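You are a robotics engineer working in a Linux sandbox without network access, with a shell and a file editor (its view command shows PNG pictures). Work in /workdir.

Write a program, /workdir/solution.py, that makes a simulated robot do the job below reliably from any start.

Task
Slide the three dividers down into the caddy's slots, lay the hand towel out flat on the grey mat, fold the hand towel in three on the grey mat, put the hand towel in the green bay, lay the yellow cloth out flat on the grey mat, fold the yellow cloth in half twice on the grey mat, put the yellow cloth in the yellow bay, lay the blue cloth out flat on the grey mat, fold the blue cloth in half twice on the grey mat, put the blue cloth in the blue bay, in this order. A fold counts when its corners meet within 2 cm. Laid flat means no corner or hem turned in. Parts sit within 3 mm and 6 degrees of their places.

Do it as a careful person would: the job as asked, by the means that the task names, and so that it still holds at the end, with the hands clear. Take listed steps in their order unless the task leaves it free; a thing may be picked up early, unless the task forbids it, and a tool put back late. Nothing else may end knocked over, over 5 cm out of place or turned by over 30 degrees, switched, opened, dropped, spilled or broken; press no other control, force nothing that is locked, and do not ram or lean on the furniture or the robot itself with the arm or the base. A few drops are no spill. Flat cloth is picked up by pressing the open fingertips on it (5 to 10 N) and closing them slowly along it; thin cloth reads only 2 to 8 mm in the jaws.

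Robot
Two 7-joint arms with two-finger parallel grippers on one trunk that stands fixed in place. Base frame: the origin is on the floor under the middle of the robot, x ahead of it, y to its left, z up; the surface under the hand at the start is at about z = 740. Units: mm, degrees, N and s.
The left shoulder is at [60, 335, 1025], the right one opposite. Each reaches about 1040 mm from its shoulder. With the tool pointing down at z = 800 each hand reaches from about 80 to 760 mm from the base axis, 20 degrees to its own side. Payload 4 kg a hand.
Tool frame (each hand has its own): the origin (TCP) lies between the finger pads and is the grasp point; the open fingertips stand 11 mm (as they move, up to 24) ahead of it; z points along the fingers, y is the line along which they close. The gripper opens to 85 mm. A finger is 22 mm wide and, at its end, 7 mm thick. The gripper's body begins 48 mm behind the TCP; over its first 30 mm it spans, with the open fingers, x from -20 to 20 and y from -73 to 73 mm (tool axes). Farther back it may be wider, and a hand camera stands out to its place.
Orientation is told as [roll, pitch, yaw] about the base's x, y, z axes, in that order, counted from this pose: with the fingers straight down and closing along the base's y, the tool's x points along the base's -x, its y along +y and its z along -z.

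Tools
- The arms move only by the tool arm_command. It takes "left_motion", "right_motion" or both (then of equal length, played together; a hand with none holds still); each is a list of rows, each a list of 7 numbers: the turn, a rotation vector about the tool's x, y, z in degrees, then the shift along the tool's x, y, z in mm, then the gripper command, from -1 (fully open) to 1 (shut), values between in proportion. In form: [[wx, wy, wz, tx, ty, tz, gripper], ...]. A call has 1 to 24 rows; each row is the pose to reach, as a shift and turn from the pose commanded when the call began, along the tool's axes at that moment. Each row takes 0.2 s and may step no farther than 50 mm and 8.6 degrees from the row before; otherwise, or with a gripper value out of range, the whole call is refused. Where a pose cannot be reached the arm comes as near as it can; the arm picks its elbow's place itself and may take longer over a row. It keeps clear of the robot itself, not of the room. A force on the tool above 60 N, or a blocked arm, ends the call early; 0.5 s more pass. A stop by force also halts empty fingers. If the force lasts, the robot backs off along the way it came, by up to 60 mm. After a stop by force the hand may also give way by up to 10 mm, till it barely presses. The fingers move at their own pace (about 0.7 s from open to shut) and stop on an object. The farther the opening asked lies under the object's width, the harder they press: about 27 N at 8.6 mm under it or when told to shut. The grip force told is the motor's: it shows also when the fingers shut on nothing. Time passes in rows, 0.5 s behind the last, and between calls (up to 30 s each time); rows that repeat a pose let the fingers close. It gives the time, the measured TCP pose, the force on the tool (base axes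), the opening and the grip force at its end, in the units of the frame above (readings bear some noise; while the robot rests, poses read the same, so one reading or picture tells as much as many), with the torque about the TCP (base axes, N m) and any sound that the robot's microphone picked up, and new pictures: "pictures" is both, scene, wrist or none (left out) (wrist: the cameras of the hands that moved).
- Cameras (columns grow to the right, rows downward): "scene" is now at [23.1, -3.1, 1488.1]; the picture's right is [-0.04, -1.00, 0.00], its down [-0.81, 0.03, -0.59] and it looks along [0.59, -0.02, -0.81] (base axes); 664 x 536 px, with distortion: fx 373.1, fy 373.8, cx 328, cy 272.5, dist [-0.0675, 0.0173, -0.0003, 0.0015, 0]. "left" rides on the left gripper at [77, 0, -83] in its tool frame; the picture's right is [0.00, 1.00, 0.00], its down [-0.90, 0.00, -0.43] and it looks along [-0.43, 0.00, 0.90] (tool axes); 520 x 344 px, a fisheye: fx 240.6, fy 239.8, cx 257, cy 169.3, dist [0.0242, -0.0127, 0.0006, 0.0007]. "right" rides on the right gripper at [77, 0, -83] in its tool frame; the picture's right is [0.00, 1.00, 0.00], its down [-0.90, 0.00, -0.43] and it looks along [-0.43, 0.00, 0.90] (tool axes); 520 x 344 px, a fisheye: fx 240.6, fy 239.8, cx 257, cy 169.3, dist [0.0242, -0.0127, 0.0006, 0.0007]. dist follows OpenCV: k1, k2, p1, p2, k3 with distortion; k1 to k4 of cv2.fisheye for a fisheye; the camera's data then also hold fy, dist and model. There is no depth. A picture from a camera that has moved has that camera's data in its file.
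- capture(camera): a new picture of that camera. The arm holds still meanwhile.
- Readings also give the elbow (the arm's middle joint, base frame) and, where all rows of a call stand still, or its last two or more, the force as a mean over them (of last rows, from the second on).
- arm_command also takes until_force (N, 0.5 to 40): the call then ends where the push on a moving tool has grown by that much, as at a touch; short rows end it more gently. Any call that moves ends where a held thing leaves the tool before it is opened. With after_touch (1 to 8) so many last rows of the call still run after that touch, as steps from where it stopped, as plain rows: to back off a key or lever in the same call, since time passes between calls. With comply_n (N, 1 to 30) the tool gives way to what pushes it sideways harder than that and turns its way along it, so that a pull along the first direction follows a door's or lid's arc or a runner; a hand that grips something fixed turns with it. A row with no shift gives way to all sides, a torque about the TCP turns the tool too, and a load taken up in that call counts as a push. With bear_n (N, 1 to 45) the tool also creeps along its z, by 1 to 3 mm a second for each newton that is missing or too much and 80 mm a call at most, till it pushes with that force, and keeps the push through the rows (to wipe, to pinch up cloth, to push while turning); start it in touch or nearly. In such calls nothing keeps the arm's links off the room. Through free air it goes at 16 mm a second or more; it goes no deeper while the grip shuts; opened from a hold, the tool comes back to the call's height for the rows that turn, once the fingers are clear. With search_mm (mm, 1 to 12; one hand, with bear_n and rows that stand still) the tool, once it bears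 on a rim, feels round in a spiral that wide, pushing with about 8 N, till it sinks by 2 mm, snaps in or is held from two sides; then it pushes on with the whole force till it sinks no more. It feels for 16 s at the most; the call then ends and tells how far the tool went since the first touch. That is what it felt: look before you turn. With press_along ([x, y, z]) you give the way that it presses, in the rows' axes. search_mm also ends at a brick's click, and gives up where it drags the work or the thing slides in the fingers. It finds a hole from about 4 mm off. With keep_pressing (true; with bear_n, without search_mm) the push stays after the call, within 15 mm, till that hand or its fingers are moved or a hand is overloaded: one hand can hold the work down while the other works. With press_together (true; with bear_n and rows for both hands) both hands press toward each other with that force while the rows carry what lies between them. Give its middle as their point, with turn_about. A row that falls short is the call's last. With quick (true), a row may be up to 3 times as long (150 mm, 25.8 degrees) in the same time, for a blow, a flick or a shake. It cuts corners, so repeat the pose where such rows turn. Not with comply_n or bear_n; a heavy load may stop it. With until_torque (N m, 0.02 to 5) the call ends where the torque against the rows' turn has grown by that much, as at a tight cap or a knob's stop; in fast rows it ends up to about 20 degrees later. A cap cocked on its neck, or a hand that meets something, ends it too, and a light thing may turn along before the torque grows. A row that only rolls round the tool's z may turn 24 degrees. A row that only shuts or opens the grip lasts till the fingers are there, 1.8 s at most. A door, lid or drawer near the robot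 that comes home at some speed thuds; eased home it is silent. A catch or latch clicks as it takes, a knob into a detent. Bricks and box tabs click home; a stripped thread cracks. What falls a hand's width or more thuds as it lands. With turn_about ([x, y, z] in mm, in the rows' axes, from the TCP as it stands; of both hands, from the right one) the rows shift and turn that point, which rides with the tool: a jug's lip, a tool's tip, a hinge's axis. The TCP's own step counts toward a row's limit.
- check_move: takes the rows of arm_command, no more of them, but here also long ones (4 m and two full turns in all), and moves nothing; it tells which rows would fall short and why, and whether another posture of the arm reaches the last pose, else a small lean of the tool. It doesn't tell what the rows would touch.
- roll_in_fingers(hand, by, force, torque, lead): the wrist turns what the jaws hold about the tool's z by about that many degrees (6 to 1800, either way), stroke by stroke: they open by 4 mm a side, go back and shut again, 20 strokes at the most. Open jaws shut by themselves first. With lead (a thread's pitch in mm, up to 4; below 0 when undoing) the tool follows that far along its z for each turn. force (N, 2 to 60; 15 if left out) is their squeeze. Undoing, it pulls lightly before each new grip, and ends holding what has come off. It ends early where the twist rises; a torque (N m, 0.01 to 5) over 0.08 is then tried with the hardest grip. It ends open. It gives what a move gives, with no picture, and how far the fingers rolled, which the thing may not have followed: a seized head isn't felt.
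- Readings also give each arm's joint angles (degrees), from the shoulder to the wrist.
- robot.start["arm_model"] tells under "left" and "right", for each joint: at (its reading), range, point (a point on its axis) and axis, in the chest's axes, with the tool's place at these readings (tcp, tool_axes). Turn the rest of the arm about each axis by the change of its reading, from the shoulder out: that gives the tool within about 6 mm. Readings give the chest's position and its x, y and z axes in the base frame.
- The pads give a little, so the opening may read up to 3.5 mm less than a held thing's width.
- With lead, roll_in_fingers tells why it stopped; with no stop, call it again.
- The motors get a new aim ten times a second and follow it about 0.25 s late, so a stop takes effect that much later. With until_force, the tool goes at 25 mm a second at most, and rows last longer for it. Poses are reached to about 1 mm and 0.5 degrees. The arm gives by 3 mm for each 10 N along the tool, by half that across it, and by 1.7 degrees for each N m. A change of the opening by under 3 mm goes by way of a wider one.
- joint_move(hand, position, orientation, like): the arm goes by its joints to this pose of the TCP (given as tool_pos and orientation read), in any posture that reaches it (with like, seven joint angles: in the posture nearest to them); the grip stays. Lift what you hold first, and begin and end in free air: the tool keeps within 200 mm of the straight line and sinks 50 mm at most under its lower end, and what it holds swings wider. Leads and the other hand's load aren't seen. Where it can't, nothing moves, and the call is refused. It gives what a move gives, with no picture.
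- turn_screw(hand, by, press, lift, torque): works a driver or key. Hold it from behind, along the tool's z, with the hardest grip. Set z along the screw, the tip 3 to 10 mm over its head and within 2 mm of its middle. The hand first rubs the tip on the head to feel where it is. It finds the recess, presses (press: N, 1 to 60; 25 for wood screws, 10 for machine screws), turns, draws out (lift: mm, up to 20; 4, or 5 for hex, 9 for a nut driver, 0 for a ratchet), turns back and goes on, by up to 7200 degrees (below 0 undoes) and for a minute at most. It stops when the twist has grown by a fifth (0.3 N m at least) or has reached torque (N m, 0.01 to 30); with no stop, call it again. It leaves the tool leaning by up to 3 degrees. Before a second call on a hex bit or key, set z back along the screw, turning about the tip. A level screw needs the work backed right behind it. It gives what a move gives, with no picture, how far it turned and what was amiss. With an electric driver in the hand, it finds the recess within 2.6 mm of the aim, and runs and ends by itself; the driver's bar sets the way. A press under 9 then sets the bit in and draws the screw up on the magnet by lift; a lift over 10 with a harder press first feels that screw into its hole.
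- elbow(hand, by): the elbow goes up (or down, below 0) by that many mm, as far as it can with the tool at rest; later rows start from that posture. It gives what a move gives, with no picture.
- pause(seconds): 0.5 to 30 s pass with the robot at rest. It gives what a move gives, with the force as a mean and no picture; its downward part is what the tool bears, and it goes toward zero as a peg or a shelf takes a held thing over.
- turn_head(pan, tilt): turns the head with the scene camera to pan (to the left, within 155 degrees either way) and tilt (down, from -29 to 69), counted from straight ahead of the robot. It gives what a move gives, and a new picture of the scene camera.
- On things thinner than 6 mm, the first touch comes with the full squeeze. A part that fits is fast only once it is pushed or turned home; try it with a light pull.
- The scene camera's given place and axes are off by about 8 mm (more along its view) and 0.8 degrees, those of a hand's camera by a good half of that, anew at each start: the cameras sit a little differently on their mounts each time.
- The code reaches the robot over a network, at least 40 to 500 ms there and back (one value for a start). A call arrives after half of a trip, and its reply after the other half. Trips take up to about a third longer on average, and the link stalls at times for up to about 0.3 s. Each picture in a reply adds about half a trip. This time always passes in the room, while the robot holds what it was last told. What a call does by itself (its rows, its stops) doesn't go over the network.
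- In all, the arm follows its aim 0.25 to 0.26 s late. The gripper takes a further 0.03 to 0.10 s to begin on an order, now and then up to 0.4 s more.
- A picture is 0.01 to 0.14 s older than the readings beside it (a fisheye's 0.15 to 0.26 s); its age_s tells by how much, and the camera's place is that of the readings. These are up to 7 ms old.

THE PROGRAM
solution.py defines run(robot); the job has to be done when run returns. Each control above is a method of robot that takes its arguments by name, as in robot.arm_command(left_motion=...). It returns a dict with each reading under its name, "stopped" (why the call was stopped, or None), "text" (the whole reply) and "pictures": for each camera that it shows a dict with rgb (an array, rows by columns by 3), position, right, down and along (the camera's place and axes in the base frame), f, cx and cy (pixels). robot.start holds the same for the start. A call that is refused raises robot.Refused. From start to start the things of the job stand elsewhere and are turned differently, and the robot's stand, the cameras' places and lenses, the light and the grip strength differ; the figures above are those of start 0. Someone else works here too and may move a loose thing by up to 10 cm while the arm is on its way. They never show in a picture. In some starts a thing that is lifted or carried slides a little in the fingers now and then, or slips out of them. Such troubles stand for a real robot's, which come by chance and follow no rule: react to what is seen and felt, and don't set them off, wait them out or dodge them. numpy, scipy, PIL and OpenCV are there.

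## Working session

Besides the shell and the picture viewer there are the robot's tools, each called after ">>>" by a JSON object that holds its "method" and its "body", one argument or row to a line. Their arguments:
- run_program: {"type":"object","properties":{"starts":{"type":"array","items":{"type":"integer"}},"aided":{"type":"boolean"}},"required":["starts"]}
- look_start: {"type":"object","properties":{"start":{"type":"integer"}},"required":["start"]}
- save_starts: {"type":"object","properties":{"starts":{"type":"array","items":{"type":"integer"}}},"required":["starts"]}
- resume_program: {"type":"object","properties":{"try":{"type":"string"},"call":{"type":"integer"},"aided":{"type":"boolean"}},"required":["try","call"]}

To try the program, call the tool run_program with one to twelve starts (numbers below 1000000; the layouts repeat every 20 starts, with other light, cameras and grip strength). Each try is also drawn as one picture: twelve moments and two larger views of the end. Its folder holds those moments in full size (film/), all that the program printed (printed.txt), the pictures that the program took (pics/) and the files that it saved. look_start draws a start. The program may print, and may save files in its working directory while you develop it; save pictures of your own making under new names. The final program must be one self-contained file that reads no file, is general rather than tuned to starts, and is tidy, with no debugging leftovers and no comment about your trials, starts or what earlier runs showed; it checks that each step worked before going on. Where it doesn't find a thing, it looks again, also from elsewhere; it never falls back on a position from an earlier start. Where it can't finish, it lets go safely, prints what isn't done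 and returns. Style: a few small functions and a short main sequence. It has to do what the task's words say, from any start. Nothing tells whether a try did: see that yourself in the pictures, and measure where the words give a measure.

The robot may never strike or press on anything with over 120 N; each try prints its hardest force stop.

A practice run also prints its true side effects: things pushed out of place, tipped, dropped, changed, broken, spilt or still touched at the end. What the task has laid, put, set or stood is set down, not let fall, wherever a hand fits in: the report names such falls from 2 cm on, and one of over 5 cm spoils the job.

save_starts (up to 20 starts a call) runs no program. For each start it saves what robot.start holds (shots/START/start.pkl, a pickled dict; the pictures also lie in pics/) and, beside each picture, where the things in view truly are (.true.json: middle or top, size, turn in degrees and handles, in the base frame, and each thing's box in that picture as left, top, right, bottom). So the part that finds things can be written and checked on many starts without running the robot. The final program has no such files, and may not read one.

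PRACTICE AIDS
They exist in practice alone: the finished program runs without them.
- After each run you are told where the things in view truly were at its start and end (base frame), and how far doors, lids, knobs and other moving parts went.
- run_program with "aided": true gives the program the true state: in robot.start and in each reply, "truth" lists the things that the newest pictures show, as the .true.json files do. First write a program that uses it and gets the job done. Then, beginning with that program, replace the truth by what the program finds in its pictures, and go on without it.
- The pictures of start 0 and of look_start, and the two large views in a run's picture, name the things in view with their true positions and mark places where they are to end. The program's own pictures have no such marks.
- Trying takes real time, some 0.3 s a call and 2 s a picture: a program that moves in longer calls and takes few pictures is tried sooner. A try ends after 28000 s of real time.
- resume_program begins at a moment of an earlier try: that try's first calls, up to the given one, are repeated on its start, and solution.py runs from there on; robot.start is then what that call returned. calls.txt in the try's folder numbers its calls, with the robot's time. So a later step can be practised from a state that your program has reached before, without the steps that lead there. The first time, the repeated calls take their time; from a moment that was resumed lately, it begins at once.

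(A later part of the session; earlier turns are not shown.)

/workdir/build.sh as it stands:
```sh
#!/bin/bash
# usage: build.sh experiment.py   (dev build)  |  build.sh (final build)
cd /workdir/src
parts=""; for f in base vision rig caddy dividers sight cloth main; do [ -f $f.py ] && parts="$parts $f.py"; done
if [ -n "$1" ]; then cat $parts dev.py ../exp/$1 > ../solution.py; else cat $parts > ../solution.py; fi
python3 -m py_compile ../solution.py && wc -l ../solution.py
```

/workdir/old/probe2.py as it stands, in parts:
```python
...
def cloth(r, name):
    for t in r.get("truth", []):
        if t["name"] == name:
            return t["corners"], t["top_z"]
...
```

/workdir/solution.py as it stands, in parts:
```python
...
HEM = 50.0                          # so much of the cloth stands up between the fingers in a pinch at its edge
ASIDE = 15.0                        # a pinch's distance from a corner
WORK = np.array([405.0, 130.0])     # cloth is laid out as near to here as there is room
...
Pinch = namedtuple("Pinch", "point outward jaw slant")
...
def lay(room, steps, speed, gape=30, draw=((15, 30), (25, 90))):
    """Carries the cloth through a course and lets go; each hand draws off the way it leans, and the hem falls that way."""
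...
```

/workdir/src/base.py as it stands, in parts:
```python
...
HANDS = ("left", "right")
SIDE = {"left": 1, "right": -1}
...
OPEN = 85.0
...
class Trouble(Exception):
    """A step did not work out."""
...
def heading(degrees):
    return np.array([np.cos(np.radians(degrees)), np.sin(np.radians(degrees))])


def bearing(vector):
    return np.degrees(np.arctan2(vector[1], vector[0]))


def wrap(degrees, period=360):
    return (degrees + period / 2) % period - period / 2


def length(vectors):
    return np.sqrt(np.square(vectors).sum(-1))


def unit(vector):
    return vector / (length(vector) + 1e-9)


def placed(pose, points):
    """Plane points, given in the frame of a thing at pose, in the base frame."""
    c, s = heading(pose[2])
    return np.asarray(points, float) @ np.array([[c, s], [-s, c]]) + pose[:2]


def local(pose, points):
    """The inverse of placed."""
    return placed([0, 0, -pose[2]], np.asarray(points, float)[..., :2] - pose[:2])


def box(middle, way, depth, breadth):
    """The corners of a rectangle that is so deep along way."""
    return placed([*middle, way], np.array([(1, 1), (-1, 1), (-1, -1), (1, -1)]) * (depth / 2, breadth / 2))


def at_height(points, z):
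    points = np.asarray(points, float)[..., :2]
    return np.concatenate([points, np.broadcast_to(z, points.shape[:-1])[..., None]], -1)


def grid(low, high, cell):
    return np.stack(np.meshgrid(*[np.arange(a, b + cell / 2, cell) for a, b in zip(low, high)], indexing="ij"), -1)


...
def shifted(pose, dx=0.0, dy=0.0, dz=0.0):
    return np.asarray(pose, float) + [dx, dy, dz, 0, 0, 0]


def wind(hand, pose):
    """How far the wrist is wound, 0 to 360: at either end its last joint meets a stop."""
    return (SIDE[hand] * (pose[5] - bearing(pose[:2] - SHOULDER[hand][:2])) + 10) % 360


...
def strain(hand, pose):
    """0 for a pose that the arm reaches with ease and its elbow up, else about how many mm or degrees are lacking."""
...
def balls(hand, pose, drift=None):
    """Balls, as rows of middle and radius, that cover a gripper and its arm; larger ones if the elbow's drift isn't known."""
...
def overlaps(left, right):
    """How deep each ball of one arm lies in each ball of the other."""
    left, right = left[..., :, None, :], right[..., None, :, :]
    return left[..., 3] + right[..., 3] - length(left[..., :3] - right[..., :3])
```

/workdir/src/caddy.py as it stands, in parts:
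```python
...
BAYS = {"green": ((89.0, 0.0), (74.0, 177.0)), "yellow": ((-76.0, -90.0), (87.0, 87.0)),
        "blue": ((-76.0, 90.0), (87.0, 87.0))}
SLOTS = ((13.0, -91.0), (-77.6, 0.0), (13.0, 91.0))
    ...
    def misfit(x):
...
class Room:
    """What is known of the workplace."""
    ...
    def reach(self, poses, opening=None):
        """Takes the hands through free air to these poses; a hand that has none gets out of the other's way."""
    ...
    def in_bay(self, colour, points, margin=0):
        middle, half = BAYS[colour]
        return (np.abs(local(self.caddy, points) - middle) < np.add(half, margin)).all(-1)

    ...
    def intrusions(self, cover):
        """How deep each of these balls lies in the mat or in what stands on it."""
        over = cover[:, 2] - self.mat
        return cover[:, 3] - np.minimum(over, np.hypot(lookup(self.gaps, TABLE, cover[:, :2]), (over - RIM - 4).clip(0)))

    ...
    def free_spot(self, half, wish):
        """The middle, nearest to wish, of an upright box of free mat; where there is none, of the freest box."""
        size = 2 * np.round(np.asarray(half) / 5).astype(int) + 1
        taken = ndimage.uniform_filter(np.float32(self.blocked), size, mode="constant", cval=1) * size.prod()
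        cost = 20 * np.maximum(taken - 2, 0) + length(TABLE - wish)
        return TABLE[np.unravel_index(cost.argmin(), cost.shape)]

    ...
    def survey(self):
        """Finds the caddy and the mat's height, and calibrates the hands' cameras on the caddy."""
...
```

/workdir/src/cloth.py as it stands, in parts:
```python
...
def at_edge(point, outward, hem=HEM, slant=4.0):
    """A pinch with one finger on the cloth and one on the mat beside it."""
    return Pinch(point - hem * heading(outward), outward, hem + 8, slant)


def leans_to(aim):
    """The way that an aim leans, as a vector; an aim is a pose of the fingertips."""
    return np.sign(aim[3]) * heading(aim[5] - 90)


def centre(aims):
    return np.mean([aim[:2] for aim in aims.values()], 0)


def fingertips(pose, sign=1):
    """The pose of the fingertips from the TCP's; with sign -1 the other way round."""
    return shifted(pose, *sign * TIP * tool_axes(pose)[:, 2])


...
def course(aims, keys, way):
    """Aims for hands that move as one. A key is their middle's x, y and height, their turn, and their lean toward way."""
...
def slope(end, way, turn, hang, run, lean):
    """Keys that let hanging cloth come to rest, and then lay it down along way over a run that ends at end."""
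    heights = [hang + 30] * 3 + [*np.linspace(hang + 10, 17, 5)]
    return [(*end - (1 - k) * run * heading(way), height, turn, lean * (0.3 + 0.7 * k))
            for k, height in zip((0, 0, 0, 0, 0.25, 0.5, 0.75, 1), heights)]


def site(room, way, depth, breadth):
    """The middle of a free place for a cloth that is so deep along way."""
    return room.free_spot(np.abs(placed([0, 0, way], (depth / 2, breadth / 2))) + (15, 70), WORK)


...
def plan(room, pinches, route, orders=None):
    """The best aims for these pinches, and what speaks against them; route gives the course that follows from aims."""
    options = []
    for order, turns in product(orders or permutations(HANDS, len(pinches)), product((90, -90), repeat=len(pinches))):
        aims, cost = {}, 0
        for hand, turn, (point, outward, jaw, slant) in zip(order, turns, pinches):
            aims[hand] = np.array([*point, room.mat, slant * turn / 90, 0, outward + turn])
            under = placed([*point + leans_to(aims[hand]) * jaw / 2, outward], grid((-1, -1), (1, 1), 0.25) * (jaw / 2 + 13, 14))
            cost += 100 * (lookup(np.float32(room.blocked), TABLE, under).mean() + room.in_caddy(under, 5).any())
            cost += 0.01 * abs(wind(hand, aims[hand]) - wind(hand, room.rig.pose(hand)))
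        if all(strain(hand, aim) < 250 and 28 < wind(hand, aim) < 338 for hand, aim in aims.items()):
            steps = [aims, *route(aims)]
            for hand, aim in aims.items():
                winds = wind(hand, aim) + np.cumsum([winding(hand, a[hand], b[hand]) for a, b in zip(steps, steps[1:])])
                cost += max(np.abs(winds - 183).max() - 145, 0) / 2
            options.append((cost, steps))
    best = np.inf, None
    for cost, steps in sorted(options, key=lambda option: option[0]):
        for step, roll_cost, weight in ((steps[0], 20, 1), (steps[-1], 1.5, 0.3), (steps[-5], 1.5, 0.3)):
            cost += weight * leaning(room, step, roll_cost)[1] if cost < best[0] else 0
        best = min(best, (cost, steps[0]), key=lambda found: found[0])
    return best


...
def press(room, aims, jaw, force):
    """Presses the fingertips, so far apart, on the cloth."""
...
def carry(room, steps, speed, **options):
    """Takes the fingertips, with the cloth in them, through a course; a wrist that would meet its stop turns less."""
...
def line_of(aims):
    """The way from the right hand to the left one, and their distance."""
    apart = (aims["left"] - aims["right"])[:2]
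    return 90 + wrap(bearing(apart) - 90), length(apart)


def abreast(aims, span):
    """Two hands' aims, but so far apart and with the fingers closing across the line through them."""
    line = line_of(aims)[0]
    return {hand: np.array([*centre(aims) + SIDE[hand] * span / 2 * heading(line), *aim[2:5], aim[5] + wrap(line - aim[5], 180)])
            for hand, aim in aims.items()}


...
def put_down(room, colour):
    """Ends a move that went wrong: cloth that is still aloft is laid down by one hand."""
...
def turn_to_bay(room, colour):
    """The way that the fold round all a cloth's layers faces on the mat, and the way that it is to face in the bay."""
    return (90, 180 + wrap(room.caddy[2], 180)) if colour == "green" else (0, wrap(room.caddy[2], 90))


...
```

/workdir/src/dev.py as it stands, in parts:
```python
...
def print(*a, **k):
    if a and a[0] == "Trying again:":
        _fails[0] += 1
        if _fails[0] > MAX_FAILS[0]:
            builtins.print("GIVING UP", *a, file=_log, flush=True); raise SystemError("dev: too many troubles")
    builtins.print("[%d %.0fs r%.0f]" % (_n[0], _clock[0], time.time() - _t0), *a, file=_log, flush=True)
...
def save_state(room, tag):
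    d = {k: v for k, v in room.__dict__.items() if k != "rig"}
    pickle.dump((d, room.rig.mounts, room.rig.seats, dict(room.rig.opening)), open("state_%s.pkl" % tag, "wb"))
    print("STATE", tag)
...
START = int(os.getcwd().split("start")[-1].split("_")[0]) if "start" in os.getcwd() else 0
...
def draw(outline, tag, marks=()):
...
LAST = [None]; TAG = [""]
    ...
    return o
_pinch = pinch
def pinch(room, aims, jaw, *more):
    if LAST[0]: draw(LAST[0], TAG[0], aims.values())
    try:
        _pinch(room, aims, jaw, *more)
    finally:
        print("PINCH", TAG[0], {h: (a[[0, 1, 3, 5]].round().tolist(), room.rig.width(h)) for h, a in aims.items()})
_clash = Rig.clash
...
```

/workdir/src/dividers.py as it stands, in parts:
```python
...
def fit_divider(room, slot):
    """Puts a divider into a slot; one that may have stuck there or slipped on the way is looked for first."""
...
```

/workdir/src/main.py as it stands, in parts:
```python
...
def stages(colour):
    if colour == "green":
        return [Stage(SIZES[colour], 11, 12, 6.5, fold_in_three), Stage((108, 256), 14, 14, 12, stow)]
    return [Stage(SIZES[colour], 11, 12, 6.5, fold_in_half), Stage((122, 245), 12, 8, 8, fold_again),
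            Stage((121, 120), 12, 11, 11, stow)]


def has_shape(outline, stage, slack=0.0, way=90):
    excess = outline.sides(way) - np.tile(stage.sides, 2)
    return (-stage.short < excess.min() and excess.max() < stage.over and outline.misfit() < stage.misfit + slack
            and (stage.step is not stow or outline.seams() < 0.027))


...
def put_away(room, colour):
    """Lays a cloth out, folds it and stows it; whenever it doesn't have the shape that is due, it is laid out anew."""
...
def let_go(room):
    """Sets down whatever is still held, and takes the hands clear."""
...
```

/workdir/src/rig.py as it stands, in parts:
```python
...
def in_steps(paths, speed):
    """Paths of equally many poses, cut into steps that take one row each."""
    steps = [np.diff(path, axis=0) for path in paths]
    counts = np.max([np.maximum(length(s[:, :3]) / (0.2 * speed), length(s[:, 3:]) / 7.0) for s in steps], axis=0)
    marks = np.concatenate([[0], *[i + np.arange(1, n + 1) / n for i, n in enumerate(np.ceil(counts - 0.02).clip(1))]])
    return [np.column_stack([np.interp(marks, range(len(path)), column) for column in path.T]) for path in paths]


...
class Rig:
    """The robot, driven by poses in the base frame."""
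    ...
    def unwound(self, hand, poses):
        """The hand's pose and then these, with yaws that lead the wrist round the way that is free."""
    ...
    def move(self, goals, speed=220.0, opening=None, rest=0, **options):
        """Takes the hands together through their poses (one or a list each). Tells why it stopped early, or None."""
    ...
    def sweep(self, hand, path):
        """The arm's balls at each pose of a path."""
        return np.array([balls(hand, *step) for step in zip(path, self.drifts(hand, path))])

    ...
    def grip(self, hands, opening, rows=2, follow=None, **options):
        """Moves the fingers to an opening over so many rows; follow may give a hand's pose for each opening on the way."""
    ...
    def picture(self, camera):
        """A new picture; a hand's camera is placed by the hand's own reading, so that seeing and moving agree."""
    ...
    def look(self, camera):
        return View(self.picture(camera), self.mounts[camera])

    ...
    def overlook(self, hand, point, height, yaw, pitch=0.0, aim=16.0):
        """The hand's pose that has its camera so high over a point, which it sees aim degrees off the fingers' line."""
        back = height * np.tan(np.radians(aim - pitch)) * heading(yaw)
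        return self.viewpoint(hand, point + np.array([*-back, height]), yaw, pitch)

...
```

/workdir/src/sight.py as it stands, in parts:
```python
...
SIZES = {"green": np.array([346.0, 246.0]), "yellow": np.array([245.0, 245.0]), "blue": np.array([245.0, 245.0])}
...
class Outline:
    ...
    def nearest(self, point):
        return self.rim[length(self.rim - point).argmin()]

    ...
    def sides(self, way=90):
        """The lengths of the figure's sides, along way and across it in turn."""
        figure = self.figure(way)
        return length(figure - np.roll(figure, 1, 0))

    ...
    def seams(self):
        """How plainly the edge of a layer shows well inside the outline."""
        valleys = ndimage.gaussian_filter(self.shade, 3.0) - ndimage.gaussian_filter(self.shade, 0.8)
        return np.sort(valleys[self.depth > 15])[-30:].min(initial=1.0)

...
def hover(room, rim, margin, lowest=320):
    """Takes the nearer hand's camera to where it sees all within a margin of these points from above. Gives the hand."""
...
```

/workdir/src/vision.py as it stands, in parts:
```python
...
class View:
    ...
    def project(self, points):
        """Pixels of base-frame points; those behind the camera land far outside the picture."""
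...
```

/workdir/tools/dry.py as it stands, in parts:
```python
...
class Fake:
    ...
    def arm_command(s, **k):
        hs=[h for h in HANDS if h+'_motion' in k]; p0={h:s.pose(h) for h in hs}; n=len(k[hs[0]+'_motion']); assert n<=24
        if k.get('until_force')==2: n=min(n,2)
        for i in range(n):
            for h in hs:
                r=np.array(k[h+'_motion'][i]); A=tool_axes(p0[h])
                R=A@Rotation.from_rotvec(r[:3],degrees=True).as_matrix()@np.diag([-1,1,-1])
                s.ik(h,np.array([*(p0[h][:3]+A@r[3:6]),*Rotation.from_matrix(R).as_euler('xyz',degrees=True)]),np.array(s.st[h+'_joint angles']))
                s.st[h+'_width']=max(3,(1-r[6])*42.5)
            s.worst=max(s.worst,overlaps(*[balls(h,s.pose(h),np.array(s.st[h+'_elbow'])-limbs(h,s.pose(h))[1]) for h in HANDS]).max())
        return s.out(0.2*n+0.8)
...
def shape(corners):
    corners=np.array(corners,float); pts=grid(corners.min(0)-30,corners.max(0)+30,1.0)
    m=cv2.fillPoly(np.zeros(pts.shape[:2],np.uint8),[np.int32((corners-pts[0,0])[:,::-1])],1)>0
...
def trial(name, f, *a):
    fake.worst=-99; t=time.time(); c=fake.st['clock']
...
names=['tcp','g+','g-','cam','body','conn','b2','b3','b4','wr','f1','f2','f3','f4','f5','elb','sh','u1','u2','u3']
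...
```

```bash
cd /workdir && python3 - <<'EOF'
import re
p='src/dev.py'; s=open(p).read()
s=s.replace("def pinch(room, aims, jaw, *more):","def pinch(room, aims, jaw, *more, **k):").replace("_pinch(room, aims, jaw, *more)","_pinch(room, aims, jaw, *more, **k)")
s=s.replace("_pinch = pinch\n","""_view_bay = view_bay; BAY_VIEW = [None]
def view_bay(room, colour):
    BAY_VIEW[0] = _view_bay(room, colour); print("BAYVIEW", colour, room.caddy); return BAY_VIEW[0]
_trace_in_bay = trace_in_bay
def trace_in_bay(room, colour):
    o = _trace_in_bay(room, colour)
    if o:
        o.view = BAY_VIEW[0]; LAST[0] = o
        print("INBAY", colour, o.sides(), "misfit %.1f seams %.3f" % (o.misfit(), o.seams()), "at", local(room.caddy, o.middle) - BAYS[colour][0], room.in_bay(colour, o.rim, 4).all())
    else: print("INBAY", colour, None)
    return o
_pinch = pinch
""")
open(p,'w').write(s)
EOF
cat > exp/e8.py <<'EOF'
import glob
RNG = np.random.default_rng(START + 19); CAP = [1480]; PRACTICE = {}; PENDING = [None]; STYLE = ["A"]; REPAIR = [None]
class TimeUp(Exception): pass
def label(im, tag):
    im = np.ascontiguousarray(im[..., ::-1])
    cv2.putText(im, "%d:%d" % (START, _n[0]), (5, 22), 0, 0.8, (255, 255, 255), 2); cv2.putText(im, tag, (3, 432), 0, 0.72, (0, 0, 255), 2)
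    cv2.imwrite("o/%04d.png" % _n[0], im)
def flat(view, middle, z, half, size=440):
    pts = grid(middle - half, middle + half, 2 * half / (size - 1))
    return view.sample(view.rgb, at_height(pts, z))[::-1, ::-1]
def bandit(names, file):
    lines = [l.split() for f in glob.glob(os.getcwd().split("_start")[0] + "_start*/" + file) for l in open(f)]
    def sample(name):
        results = [int(l[1]) for l in lines if len(l) == 2 and l[0] == name]
        return RNG.beta(1 + 0.5 * sum(results), 1 + 0.5 * (len(results) - sum(results)))
    return max(names, key=sample)

# ---- finishing lays:  inset (None: one finger on the mat), aside, back lean, back step
STYLES = {"A": (None, 19, 0, 0), "W": (None, 40, 0, 0), "U9": (9, 17, 15, 8), "U16": (16, 17, 15, 8), "V9": (9, 17, 0, 0), "X9": (9, 17, 30, 14)}
UJAW = 44
def edge_holds(room, colour, outline):
    figure = outline.figure(90); inset, aside = STYLES[STYLE[0]][:2]; USED[0] = STYLE[0]
    for a, b in zip(figure, np.roll(figure, -1, 0)):
        blunt = max(outline.lack(a), outline.lack(b))
        held = length((a + b) / 2 - room.let_go) < 90
        worth = 30 * np.exp(-np.clip(blunt, 3, 12) / 6 - np.abs(length(b - a) - SIZES[colour]).min() / 12 - 1.3 * held)
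        out = bearing(b - a) - 90
        yield worth, [at_edge(p, out) if inset is None else Pinch(p - (inset + UJAW) * heading(out), out, UJAW, 0.5)
                      for p in (a + aside * unit(b - a), b - aside * unit(b - a))]
USED = [None]
def laying_out(room, colour, aims, first):
    (long, short), (line, span) = SIZES[colour], line_of(aims)
    inset, aside, back_lean, back = STYLES[USED[0] or "A"]
    full = span + 2 * (ASIDE if aside < 30 else aside - 4)
    depth = short if full > 285 else long if abs(full - short) < 16 else length(SIZES[colour]) - 20
    ahead = sum(map(leans_to, aims.values())) @ heading(line - 90) > 0.5
    reverse = long == short and ahead == (inset is None)
    goal, way, run = (90, 0, 225) if full > 285 else (180, -90, 275) if reverse else (0, -90, 345)
    if inset is not None and long != short and not ahead:
        goal, way, run = (90, 180, 225) if full > 285 else (180, -90, 345)
    breadth = max(full, short)
    middle = site(room, way, depth, breadth)
    hem = HEM if inset is None else inset + UJAW
    end = middle + (depth / 2 - hem) * heading(way)
    keys = slope(end, way, goal - line, depth - hem, run, 45 if inset is None else 15)
    if inset is not None:
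        keys[-1:] = [(*end, 24, goal - line, -back_lean * 0.7), (*end - back * heading(way), 7, goal - line, -back_lean), (*end - back * heading(way), 6, goal - line, 0.5)]
    laying_out.way = way; laying_out.span = span; laying_out.full = full
    laying_out.flipped = np.sign(sum(placed([0, 0, goal - line], leans_to(a)) for a in aims.values()) @ heading(way)) < 0
    return course(aims, [first, *keys], way), box(middle, way, depth, breadth)
def unpinch(room, steps, speed):
    rig, way, back = room.rig, heading(laying_out.way), STYLES[USED[0]][3]
    carry(room, steps[:-3], speed)
    carry(room, steps[-3:], 70)
    rig.move({hand: shifted(rig.pose(hand), dz=-8) for hand in HANDS}, 25, until_force=4)
    rig.grip(HANDS, 0, rows=2, bear_n=6)
    rig.grip(HANDS, UJAW + 6, 12, lambda hand, gap: shifted(rig.pose(hand), *way * gap * (0.5 + back / (UJAW + 6))), bear_n=6)
    room.let_go = centre(steps[-1])
    rig.move({hand: shifted(rig.pose(hand), dz=95) for hand in HANDS}, 120)
def spread_by_two(room, colour, aims):
    (line, span), hang = line_of(aims), length(SIZES[colour]) - HEM
    middle, spot, turn = centre(aims), room.free_spot((120, 150), WORK + (0, 90)), np.clip(line, 45, 135) - line
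    keys = [(*middle + (spot - middle) * far, high * hang, turned * turn, 0)
            for far, high, turned in ((0.05, 0.25, 0.55), (0.15, 0.55, 1), (0.5, 1, 1), (1, 1, 1))]
    carry(room, course(abreast(aims, max(span - 12, 125)), keys, 0), 220)
    carry(room, course(abreast(aims, hang), keys[-1:], 0), 25, until_force=2)
    span = line_of({hand: fingertips(room.rig.pose(hand)) for hand in HANDS})[1] - 7
    steps, rim = laying_out(room, colour, abreast(aims, span), keys[-1])
    (lay if STYLES[USED[0] or "A"][0] is None else unpinch)(room, steps, 190)
    PENDING[0] = (USED[0] or "a", laying_out.way, round(laying_out.full), bool(laying_out.flipped))
    return rim
_spread = spread
def spread(room, colour, outline):
    thin = colour != "green"
    STYLE[0], USED[0] = bandit(list(STYLES), "thin.txt") if thin else bandit(["A", "U9", "U16"], "towel.txt"), None
    near = outline.area / SIZES[colour].prod() > 0.86 and outline.misfit() < 30
    TAG[0] = "sp " + STYLE[0] if near else "spread"
    print("BEFORE", colour, [round(outline.lack(c)) for c in outline.figure(90)])
    return _spread(room, colour, outline)

# ---- corner repairs
def smooth_corner(room, colour, outline):
    rig, corner = room.rig, max(outline.figure(90), key=outline.lack)
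    way, lack, kind = unit(corner - outline.middle), outline.lack(corner), bandit(["part1", "part3", "knead", "edge"], "repair.txt")
    TAG[0] = "R " + kind
    def slide(gap, start, rows):
        rig.grip(aims, gap, rows, lambda hand, g: shifted(rig.pose(hand), *way * (g - start) / 2), bear_n=6)
    inside = 2 * lack + 16
    if kind == "knead": pinches = [Pinch(corner - (lack + 11) * way, bearing(way), 48, -1)]
    elif kind == "edge": pinches = [Pinch(corner - (lack + 11) * way, bearing(way), 22, -3)]
    else: pinches = [Pinch(corner - inside * way, bearing(way), 3, -1.0 if kind == "part1" else -2.7)]
    cost, aims = plan(room, pinches, lambda aims: [aims] * 5)
    if cost > 30:
        raise Trouble("the cloth lies awkwardly")
    press(room, aims, pinches[0].jaw, 6)
    if kind == "knead":
        slide(18, 48, 7); slide(78, 18, 14)
    elif kind == "edge":
        slide(min(22 + 2 * lack + 14, 72), 22, 11)
    else:
        slide(min(inside + 12, 75), 3, 12)
    REPAIR[0] = (kind, corner, lack, flat(outline.view, corner - 22 * way, room.mat + 2, 55, 220))
    return outline.rim

_view_cloth = view_cloth
def view_cloth(room, colour, rim=None, lowest=320):
    if _clock[0] > CAP[0] + 130 or _clock[0] > CAP[0] and not TAG[0].startswith(("F", "S")): raise TimeUp
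    o = _view_cloth(room, colour, rim, lowest)
    share = o.area / SIZES[colour].prod()
    print("SEEN", colour, "after", TAG[0], o.sides(), "misfit", round(o.misfit(), 1), "share", round(share, 3), "at", o.middle.round(), "seams %.3f" % o.seams())
    pending, PENDING[0], repair, REPAIR[0] = PENDING[0], None, REPAIR[0], None
    if pending and share > 0.75:
        name, way, full, flipped = pending
        rl, rr, fr, fl = o.figure(way)
        depth = SIZES[colour].min() if full > 285 else SIZES[colour].max()
        miss = [length(o.nearest(p) - p) for p in (r + (depth - 1) * unit(f - r) for r, f in ((rl, fl), (rr, fr)))]
        print("LAID", colour, *pending, "miss", np.round(miss), "tail", np.round([o.lack(p) for p in (rl, rr)]), round(share, 2))
        if name != "a":
            with open("thin.txt" if colour != "green" else "towel.txt", "a") as f:
                for m in miss: f.write("%s %d\n" % (name, m < 8))
    if repair:
        kind, corner, lack, before = repair
        now = min(o.figure(90), key=lambda c: length(c - corner))
        print("REPAIRED", colour, kind, "%.1f -> %.1f" % (lack, o.lack(now)), "moved %.1f" % length(now - corner))
        with open("repair.txt", "a") as f: f.write("%s %d\n" % (kind, o.lack(now) < 6.5 and length(now - corner) < 12))
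        after = flat(o.view, corner - 22 * unit(corner - o.middle), room.mat + 2, 55, 220)
        im = np.ascontiguousarray(np.hstack([before, after])[..., ::-1])
        cv2.putText(im, "%d:%d %s %.0f>%.0f" % (START, _n[0], kind, lack, o.lack(now)), (3, 214), 0, 0.65, (0, 0, 255), 2)
        cv2.imwrite("o/rep%04d.png" % _n[0], im)
    if TAG[0].startswith(("F2", "F3")): draw(o, TAG[0] + " %d %d" % (o.sides()[[1, 3]].mean(), o.sides()[[0, 2]].mean()))
    TAG[0] = "-"
    return o
def side_view(room, hand, point, yaw, height=110, size=220, half=85):
    rig = room.rig
    pose = rig.overlook(hand, at_height(point, room.mat), height, yaw, -15, 43)
    if strain(hand, pose) > 10 or room.intrusions(balls(hand, pose)[:9]).max() > 0:
        print("no side view", strain(hand, pose)); return np.zeros((size, size, 3), np.uint8)
    room.reach({hand: shifted(pose, dz=80)}, OPEN); rig.move({hand: pose}, 120, rest=1)
    view = rig.look(hand); u, v = view.project(at_height(point, room.mat + 8)).astype(int)
    return cv2.resize(cv2.getRectSubPix(view.rgb, (2 * half, 2 * half), (float(u), float(v))), (size, size), interpolation=cv2.INTER_CUBIC)[::-1, ::-1]

_next_step = next_step
def next_step(colour, outline, due, history):
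    step, due = _next_step(colour, outline, due, history)
    if due == 1 and colour != "green" and (colour, "lay") not in PRACTICE and _clock[0] < CAP[0] - 330:
        PRACTICE[colour, "lay"] = 1; print("FLAT, practising")
        return spread, 0
    return step, due

# ---- stowing
THIN = [(36, 5), (36, 6.5), (42, 7), (48, 7), (48, 8), (30, 6)]
def practice(room, colour, outline, target):
    def route(aims):
        back, turn = centre(aims) - 25 * heading(outward), wrap(way - outward)
        keys = [(*target + ahead * heading(way), height, turn, 28) for ahead, height in path]
        return course(aims, [(*back, 0.7 * hang, 0, 10), (*back, depth + 35, 0, 10), *keys], way)
    spine = way = turn_to_bay(room, colour)[0]; hem, thickness = SPINES[colour]
    rear_left, rear_right, front_right, front_left = outline.figure(spine)
    along, depth = unit(front_left - front_right), length(front_left + front_right - rear_left - rear_right) / 2
    outward, hang, first = bearing(along) - 90, depth - hem + 4, 11 - depth / 2
    path = [(first, depth + 35)] * 3 + [(first + k * (depth - hem), 18 + (hang - 14) * (1 - k ** 1.4)) for k in (0, 0.3, 0.55, 0.8, 1)]
    pinches = [at_edge(end, outward, hem, np.degrees(thickness / (hem + 8))) for end in (front_left - ASIDE * along, front_right + ASIDE * along)]
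    cost, aims = plan(room, pinches, route, [HANDS[::-1] if spine else HANDS])
    if cost > 30:
        raise Trouble("the cloth lies awkwardly")
    pinch(room, aims, hem + 8, steepest=21)
    if min(map(room.rig.width, HANDS)) < thickness / 2 + 0.5:
        raise Trouble("not all layers are in the fingers")
    steps = route(aims)
    carry(room, steps[:-5], 130)
    lay(room, steps[-5:], 25, 34, until_force=10)
def sides_of(room, colour, outline):
    if colour == "green":
        return side_view(room, "left", outline.middle + (125, 0), 180)
    return side_view(room, "left", outline.middle + (-25, 60), -90, half=70)
_stow = stow; TILES = []
def stow(room, colour, outline):
    half = 160 if colour == "green" else 95
    TILES[:] = [flat(outline.view, outline.middle, room.mat + 6, half, 220), sides_of(room, colour, outline)]
    if colour != "green": SPINES[colour] = THIN[RNG.integers(len(THIN))]
    if colour != "green" and PRACTICE.get(colour, 0) < 1 and _clock[0] < CAP[0]:
        PRACTICE[colour] = PRACTICE.get(colour, 0) + 1
        tag = TAG[0] = "S %g %g" % SPINES[colour]
        target = site(room, 90, 122, 150) + (0, 30)
        practice(room, colour, outline, target)
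        outline = view_cloth(room, colour, box(target, 0, 125, 125))
        print("MOVED", colour, tag, "off", (outline.middle - target).round())
        after = [flat(outline.view, outline.middle, room.mat + 6, half, 220), sides_of(room, colour, outline)]
        label(np.vstack([np.hstack(TILES), np.hstack(after)]), tag); TILES[:] = after
        if not has_shape(outline, stages(colour)[-1]._replace(over=25, misfit=25, step=None)):
            raise Trouble("the stack came apart")
        SPINES[colour] = THIN[RNG.integers(len(THIN))]
    TAG[0] = "SR %g %g" % SPINES[colour]
    return _stow(room, colour, outline)
_is_stowed = is_stowed
def is_stowed(room, colour):
    tag, ok = TAG[0], _is_stowed(room, colour)
    print("STOWED" if ok else "NOT-STOWED", colour, tag)
    bay, half = placed(room.caddy, BAYS[colour][0]), 190 if colour == "green" else 110
    top = flat(BAY_VIEW[0], bay, room.mat + 8, half, 220)
    side = side_view(room, "right", bay + (0, -125), 90, 140) if colour == "green" else side_view(room, "right", bay + (-50, 0), 0, 140, half=70)
    label(np.vstack([np.hstack(TILES), np.hstack([top, side])]), tag + (" ok" if ok else " NO"))
    if not ok and "fetch" not in PRACTICE and START % 2:
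        PRACTICE["fetch"] = 1; TAG[0] = "-"
        return False
    return True
def tagged(name, tag):
    f = globals()[name]
    def g(*a, **k):
        if TAG[0] == "-" or tag == "fetch": TAG[0] = tag
        return f(*a, **k)
    globals()[name] = g
tagged("fold_in_half", "F1"); tagged("fold_again", "F2"); tagged("fold_in_three", "F3"); tagged("fetch", "fetch")

def dev(robot):
    room = Room(Rig(robot)); room.survey(); save_state(room, "survey")
    try:
        for slot in SLOTS: fit_divider(room, slot)
    except Trouble as t:
        print("DIVIDERS FAILED", t)
    print("DIVIDERS DONE")
    order = [["yellow", "green", "blue"], ["blue", "yellow", "green"], ["green", "blue", "yellow"]][START % 3]
    try:
        for colour in order:
            TAG[0] = "-"
            try: put_away(room, colour)
            except Trouble as t: print("GAVE UP", colour, t)
    except TimeUp:
        print("time up")
    put_down(room, "blue"); let_go(room); room.rig.picture("scene")
EOF
cat > /tmp/d4.py <<'EOF'
def seen(c):
    o=shape(c); hover(room,o.rim,30); return o
STACK=[None]
def _view_cloth(room,colour,rim=None,lowest=320):
    o=shape(STACK[0]); hover(room,o.rim,30,lowest); return o
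room.filled=list(SLOTS); room.empty=(view_bay(room,'blue'),room.caddy)
STACK[0]=box((405,150),3,121,121); trial('stow blue',stow,room,'blue',seen(STACK[0]))
builtins.print(is_stowed(room,'blue'))
trial('stow yellow',stow,room,'yellow',seen(STACK[0]))
builtins.print(is_stowed(room,'yellow'))
STACK[0]=box((405,175),2,250,110)
trial('stow towel',stow,room,'green',seen(STACK[0]))
builtins.print(is_stowed(room,'green'))
trial('three',fold_in_three,room,'green',seen(box((405,262),92,346,246)))
trial('half',fold_in_half,room,'blue',seen(box((405,220),2,245,245)))
trial('again',fold_again,room,'blue',seen(box((405,150),2,245,122)))
_b=bandit
for i,n in enumerate(list(STYLES)*2):
    bandit=lambda names,f: n
    room.let_go=np.array([[405,130.],[405,370.]][i%2])
    trial('spread '+n,spread,room,'blue',seen(box((405,250),3*i-15,245,245)))
    builtins.print('   ',PENDING[0])
for n in ['A','U9','U9','U16','U16','U9']:
    bandit=lambda names,f: n
    trial('spread towel '+n,spread,room,'green',seen(box((405,300),3,246,346))); builtins.print('   ',PENDING[0])
for k,n in enumerate(["part1", "part3", "knead", "edge"]):
    bandit=lambda names,f: n
    c=box((405,220),2,245,245); c=np.roll(c,k,0); c=np.vstack([c[0]+20*unit(c[-1]-c[0]),c[0]+20*unit(c[1]-c[0]),c[1:]])
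    o=seen(c); builtins.print(next_step('blue',o,0,[])); trial(n,smooth_corner,room,'blue',o); STACK[0]=c; view_cloth(room,'blue',c)
for col in BAYS:
    b=placed(room.caddy,BAYS[col][0]); trial('fetch '+col,spread,room,col,shape(box(b,0,120,250 if col=='green' else 120)))
EOF
./build.sh e8.py && time python3 tools/dry.py /tmp/d4.py 2>&1 | tail -70; grep -v BAYVIEW /tmp/dry_start208/log.txt | grep -E "DRY|no side|CLASH|ROUTE" | head -30
```

```text
2107 ../solution.py
stow blue TROUBLE not all layers are in the fingers overlap -4 robot s 22 cpu 1.4
True
stow yellow TROUBLE not all layers are in the fingers overlap -4 robot s 24 cpu 1.7
True
stow towel TROUBLE not all layers are in the fingers overlap -18 robot s 19 cpu 1.0
True
three (array([282., 162.]), array([528., 278.])) overlap -9 robot s 32 cpu 1.7
half (array([283., 129.]), array([527., 251.])) overlap -14 robot s 24 cpu 1.4
again (array([344., 129.]), array([466., 251.])) overlap -7 robot s 24 cpu 2.9
spread A (array([282., 127.]), array([528., 372.])) overlap -3 robot s 37 cpu 4.1
    ('A', -90, 238, True)
spread W (array([282., 127.]), array([528., 372.])) overlap -5 robot s 28 cpu 2.6
    ('W', -90, 237, True)
   clash 6 step 29 of 32 cam cam [298. 282. 850.  -4.   4. 180.] [508. 276. 848.  18.  -8.  -0.] drift [array([ 5., 39., -1.]), array([ 57., -43.,  -9.])] drift0 [52, 33]
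spread U9 (array([282., 127.]), array([528., 372.])) overlap 6 robot s 37 cpu 3.8
    ('U9', -90, 241, False)
   clash 3 step 17 of 30 cam cam [306. 454. 989.   2.  -5. 168.] [499. 400. 985.  29. -15. -12.] drift [array([-7., 15., -1.]), array([ 23., -13.,   6.])] drift0 [52, 34]
   clash 2 step 3 of 13 cam cam [ 301.  225.  805.    8.   -6. -180.] [505. 213. 803.  24. -18.  -0.] drift [array([ 22.,  90., -12.]), array([ 66., -56., -10.])] drift0 [63, 24]
spread U16 (array([282., 127.]), array([528., 372.])) overlap 3 robot s 39 cpu 4.0
    ('U16', -90, 242, False)
spread V9 (array([282., 127.]), array([528., 372.])) overlap -11 robot s 34 cpu 3.3
    ('V9', -90, 241, False)
spread X9 (array([282., 127.]), array([528., 372.])) overlap -9 robot s 42 cpu 2.8
    ('X9', -90, 241, False)
spread A (array([282., 127.]), array([528., 372.])) overlap -6 robot s 35 cpu 3.9
    ('A', -90, 237, True)
spread W (array([282., 127.]), array([528., 372.])) overlap -4 robot s 35 cpu 4.8
    ('W', -90, 237, True)
spread U9 (array([282., 127.]), array([528., 372.])) overlap -11 robot s 35 cpu 2.4
    ('U9', -90, 242, False)
spread U16 (array([282., 127.]), array([528., 372.])) overlap -9 robot s 37 cpu 2.4
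    ('U16', -90, 242, False)
spread V9 (array([282., 127.]), array([528., 372.])) overlap -11 robot s 35 cpu 3.5
    ('V9', -90, 242, False)
spread X9 (array([282., 127.]), array([528., 372.])) overlap -10 robot s 35 cpu 2.8
    ('X9', -90, 241, False)
spread towel A (array([282., 131.]), array([528., 469.])) overlap -99 robot s 27 cpu 2.4
    ('A', 0, 339, False)
spread towel U9 (array([282., 132.]), array([528., 478.])) overlap -5 robot s 36 cpu 2.6
    ('U9', -90, 242, False)
spread towel U9 (array([282., 129.]), array([528., 471.])) overlap -99 robot s 32 cpu 2.3
    ('U9', 180, 341, False)
spread towel U16 (array([282., 132.]), array([528., 478.])) overlap -10 robot s 36 cpu 2.2
    ('U16', -90, 242, False)
spread towel U16 (array([282., 129.]), array([528., 471.])) overlap -99 robot s 34 cpu 2.9
    ('U16', 180, 341, False)
spread towel U9 (array([282., 129.]), array([528., 471.])) overlap -99 robot s 34 cpu 2.3
    ('U9', 0, 342, False)
(<function smooth_corner at 0x7f3c8ccb0040>, 0)
part1 (array([278.,  93.]), array([531., 345.])) overlap -99 robot s 10 cpu 0.3
(<function smooth_corner at 0x7f3c8ccb0040>, 0)
part3 (array([278.,  93.]), array([530., 346.])) overlap -99 robot s 10 cpu 0.3
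(<function smooth_corner at 0x7f3c8ccb0040>, 0)
knead (array([278.,  94.]), array([531., 346.])) overlap -99 robot s 13 cpu 0.3
(<function smooth_corner at 0x7f3c8ccb0040>, 0)
edge (array([279.,  93.]), array([531., 346.])) overlap -33 robot s 12 cpu 0.3
fetch green (array([315.,  65.]), array([495., 490.])) overlap -99 robot s 28 cpu 2.6
fetch yellow TROUBLE the arms would meet overlap -8 robot s 14 cpu 1.8
fetch blue (array([315., 114.]), array([495., 461.])) overlap -9 robot s 25 cpu 2.0
[17 47s r3] no side view 44.82800793570827
[31 82s r6] no side view 142.22536099780152
[33 90s r6] no side view 0
[301 734s r65] DRY limit right [515. 140. 866. -32.  16. -90.] [ 33.  85. -12.   2. -21. 117.  52.] 39
[302 736s r66] DRY limit right [515. 140. 866. -32.  16. -90.] [ 33.  85. -11.   2. -22. 117.  52.] 41
[302 736s r66] DRY limit right [515. 140. 866. -32.  16. -90.] [ 33.  85. -11.   2. -22. 117.  52.] 41
[302 736s r66] DRY limit right [515. 140. 866. -32.  16. -90.] [ 33.  85. -11.   2. -22. 117.  52.] 41
[302 736s r66] DRY limit right [515. 140. 866. -32.  16. -90.] [ 33.  85. -11.   2. -22. 117.  52.] 41
[302 736s r66] DRY limit right [515. 140. 866. -32.  16. -90.] [ 33.  85. -11.   2. -22. 117.  52.] 41
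real	1m31.385s
user	1m29.376s
sys	0m1.286s
```

```bash
cd /workdir && sed -i "s/s.st\[h+'_width'\]=max(3,/s.st[h+'_width']=max(5.5,/" tools/dry.py && grep -v BAYVIEW /tmp/dry_start208/log.txt | cut -c1-230 | awk '!(/DRY limit/ && seen[$6$7$8]++)' | sed -n '1,200p' | grep -B3 -A1 -E "DRY|CLASH" | head -60
```

```text
[279 685s r60] PINCH sp X9 {'right': ([326.0, 151.0, 0.0, 18.0], 3), 'left': ([526.0, 216.0, -0.0, -162.0], 3)}
[289 709s r63] BEFORE green [1, 1, 1, 1]
[296 724s r64] PINCH sp A {'right': ([485.0, 149.0, -4.0, -87.0], 3), 'left': ([469.0, 457.0, -4.0, -87.0], 3)}
[301 734s r65] DRY limit right [515. 140. 866. -32.  16. -90.] [ 33.  85. -12.   2. -21. 117.  52.] 39
[302 740s r66] BEFORE green [1, 1, 1, 1]
```

```bash
cd /workdir && cat > /tmp/d5.py <<'EOF'
room.filled=list(SLOTS)
def _c3(self, goals):
    paths = dict(zip(goals, in_steps([self.unwound(hand, poses) for hand, poses in goals.items()], 240)))
    B=[self.sweep(hand, paths.get(hand, [self.pose(hand)])) for hand in HANDS]; o=overlaps(*B); k,i,j=np.unravel_index(o.argmax(),o.shape)
    if o.max()>-3: builtins.print('   clash',round(o.max()),k,len(o),names[i],names[j],[(h,paths[h][k].round()) for h in goals],[self.pose(h).round() for h in HANDS])
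    return _clash(self, goals)
Rig.clash=_c3
for rep in range(3):
  for col in BAYS:
    view_bay(room,col)
    b=placed(room.caddy,BAYS[col][0]); trial('fetch '+col,spread,room,col,shape(box(b,0,120,250 if col=='green' else 120)))
def seen(c):
    o=shape(c); hover(room,o.rim,30); return o
STACK=[None]
def _view_cloth(room,colour,rim=None,lowest=320):
    o=shape(STACK[0]); hover(room,o.rim,30,lowest); return o
room.empty=(view_bay(room,'blue'),room.caddy)
STACK[0]=box((405,150),3,121,121); trial('stow blue',stow,room,'blue',seen(STACK[0]))
trial('stow yellow',stow,room,'yellow',seen(STACK[0]))
STACK[0]=box((405,175),2,250,110)
trial('stow towel',stow,room,'green',seen(STACK[0]))
EOF
time python3 tools/dry.py /tmp/d5.py 2>&1 | tail -30
```

```text
fetch green (array([315.,  65.]), array([495., 490.])) overlap -51 robot s 27 cpu 2.8
fetch yellow (array([315., 114.]), array([495., 461.])) overlap -24 robot s 33 cpu 2.3
fetch blue (array([315., 114.]), array([495., 461.])) overlap -99 robot s 30 cpu 2.6
fetch green (array([315.,  65.]), array([495., 490.])) overlap -87 robot s 31 cpu 3.0
fetch yellow (array([315., 114.]), array([495., 461.])) overlap -20 robot s 31 cpu 2.2
fetch blue (array([315., 114.]), array([495., 461.])) overlap -99 robot s 30 cpu 2.3
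fetch green (array([315.,  65.]), array([495., 490.])) overlap -67 robot s 29 cpu 2.6
fetch yellow TROUBLE the arms are in each other's way overlap -99 robot s 4 cpu 1.2
fetch blue (array([315., 114.]), array([495., 461.])) overlap -99 robot s 30 cpu 1.7
stow blue None overlap -4 robot s 86 cpu 3.9
stow yellow None overlap -3 robot s 90 cpu 4.0
stow towel None overlap 0 robot s 38 cpu 1.4
real	0m35.633s
user	0m35.454s
sys	0m0.326s
```

```bash
cd /workdir && python3 - <<'EOF'
p='src/cloth.py'; s=open(p).read()
s=s.replace("""            cost += 0.01 * abs(wind(hand, aims[hand]) - wind(hand, room.rig.pose(hand)))
""","""            cost += 0.01 * abs(wind(hand, aims[hand]) - wind(hand, room.rig.pose(hand)))
            cost += max(-SIDE[hand] * point[1] - 130, 0) / 4 * (len(pinches) == 1)
""")
open(p,'w').write(s)
EOF
./build.sh e8.py
```

```text
2108 ../solution.py
```

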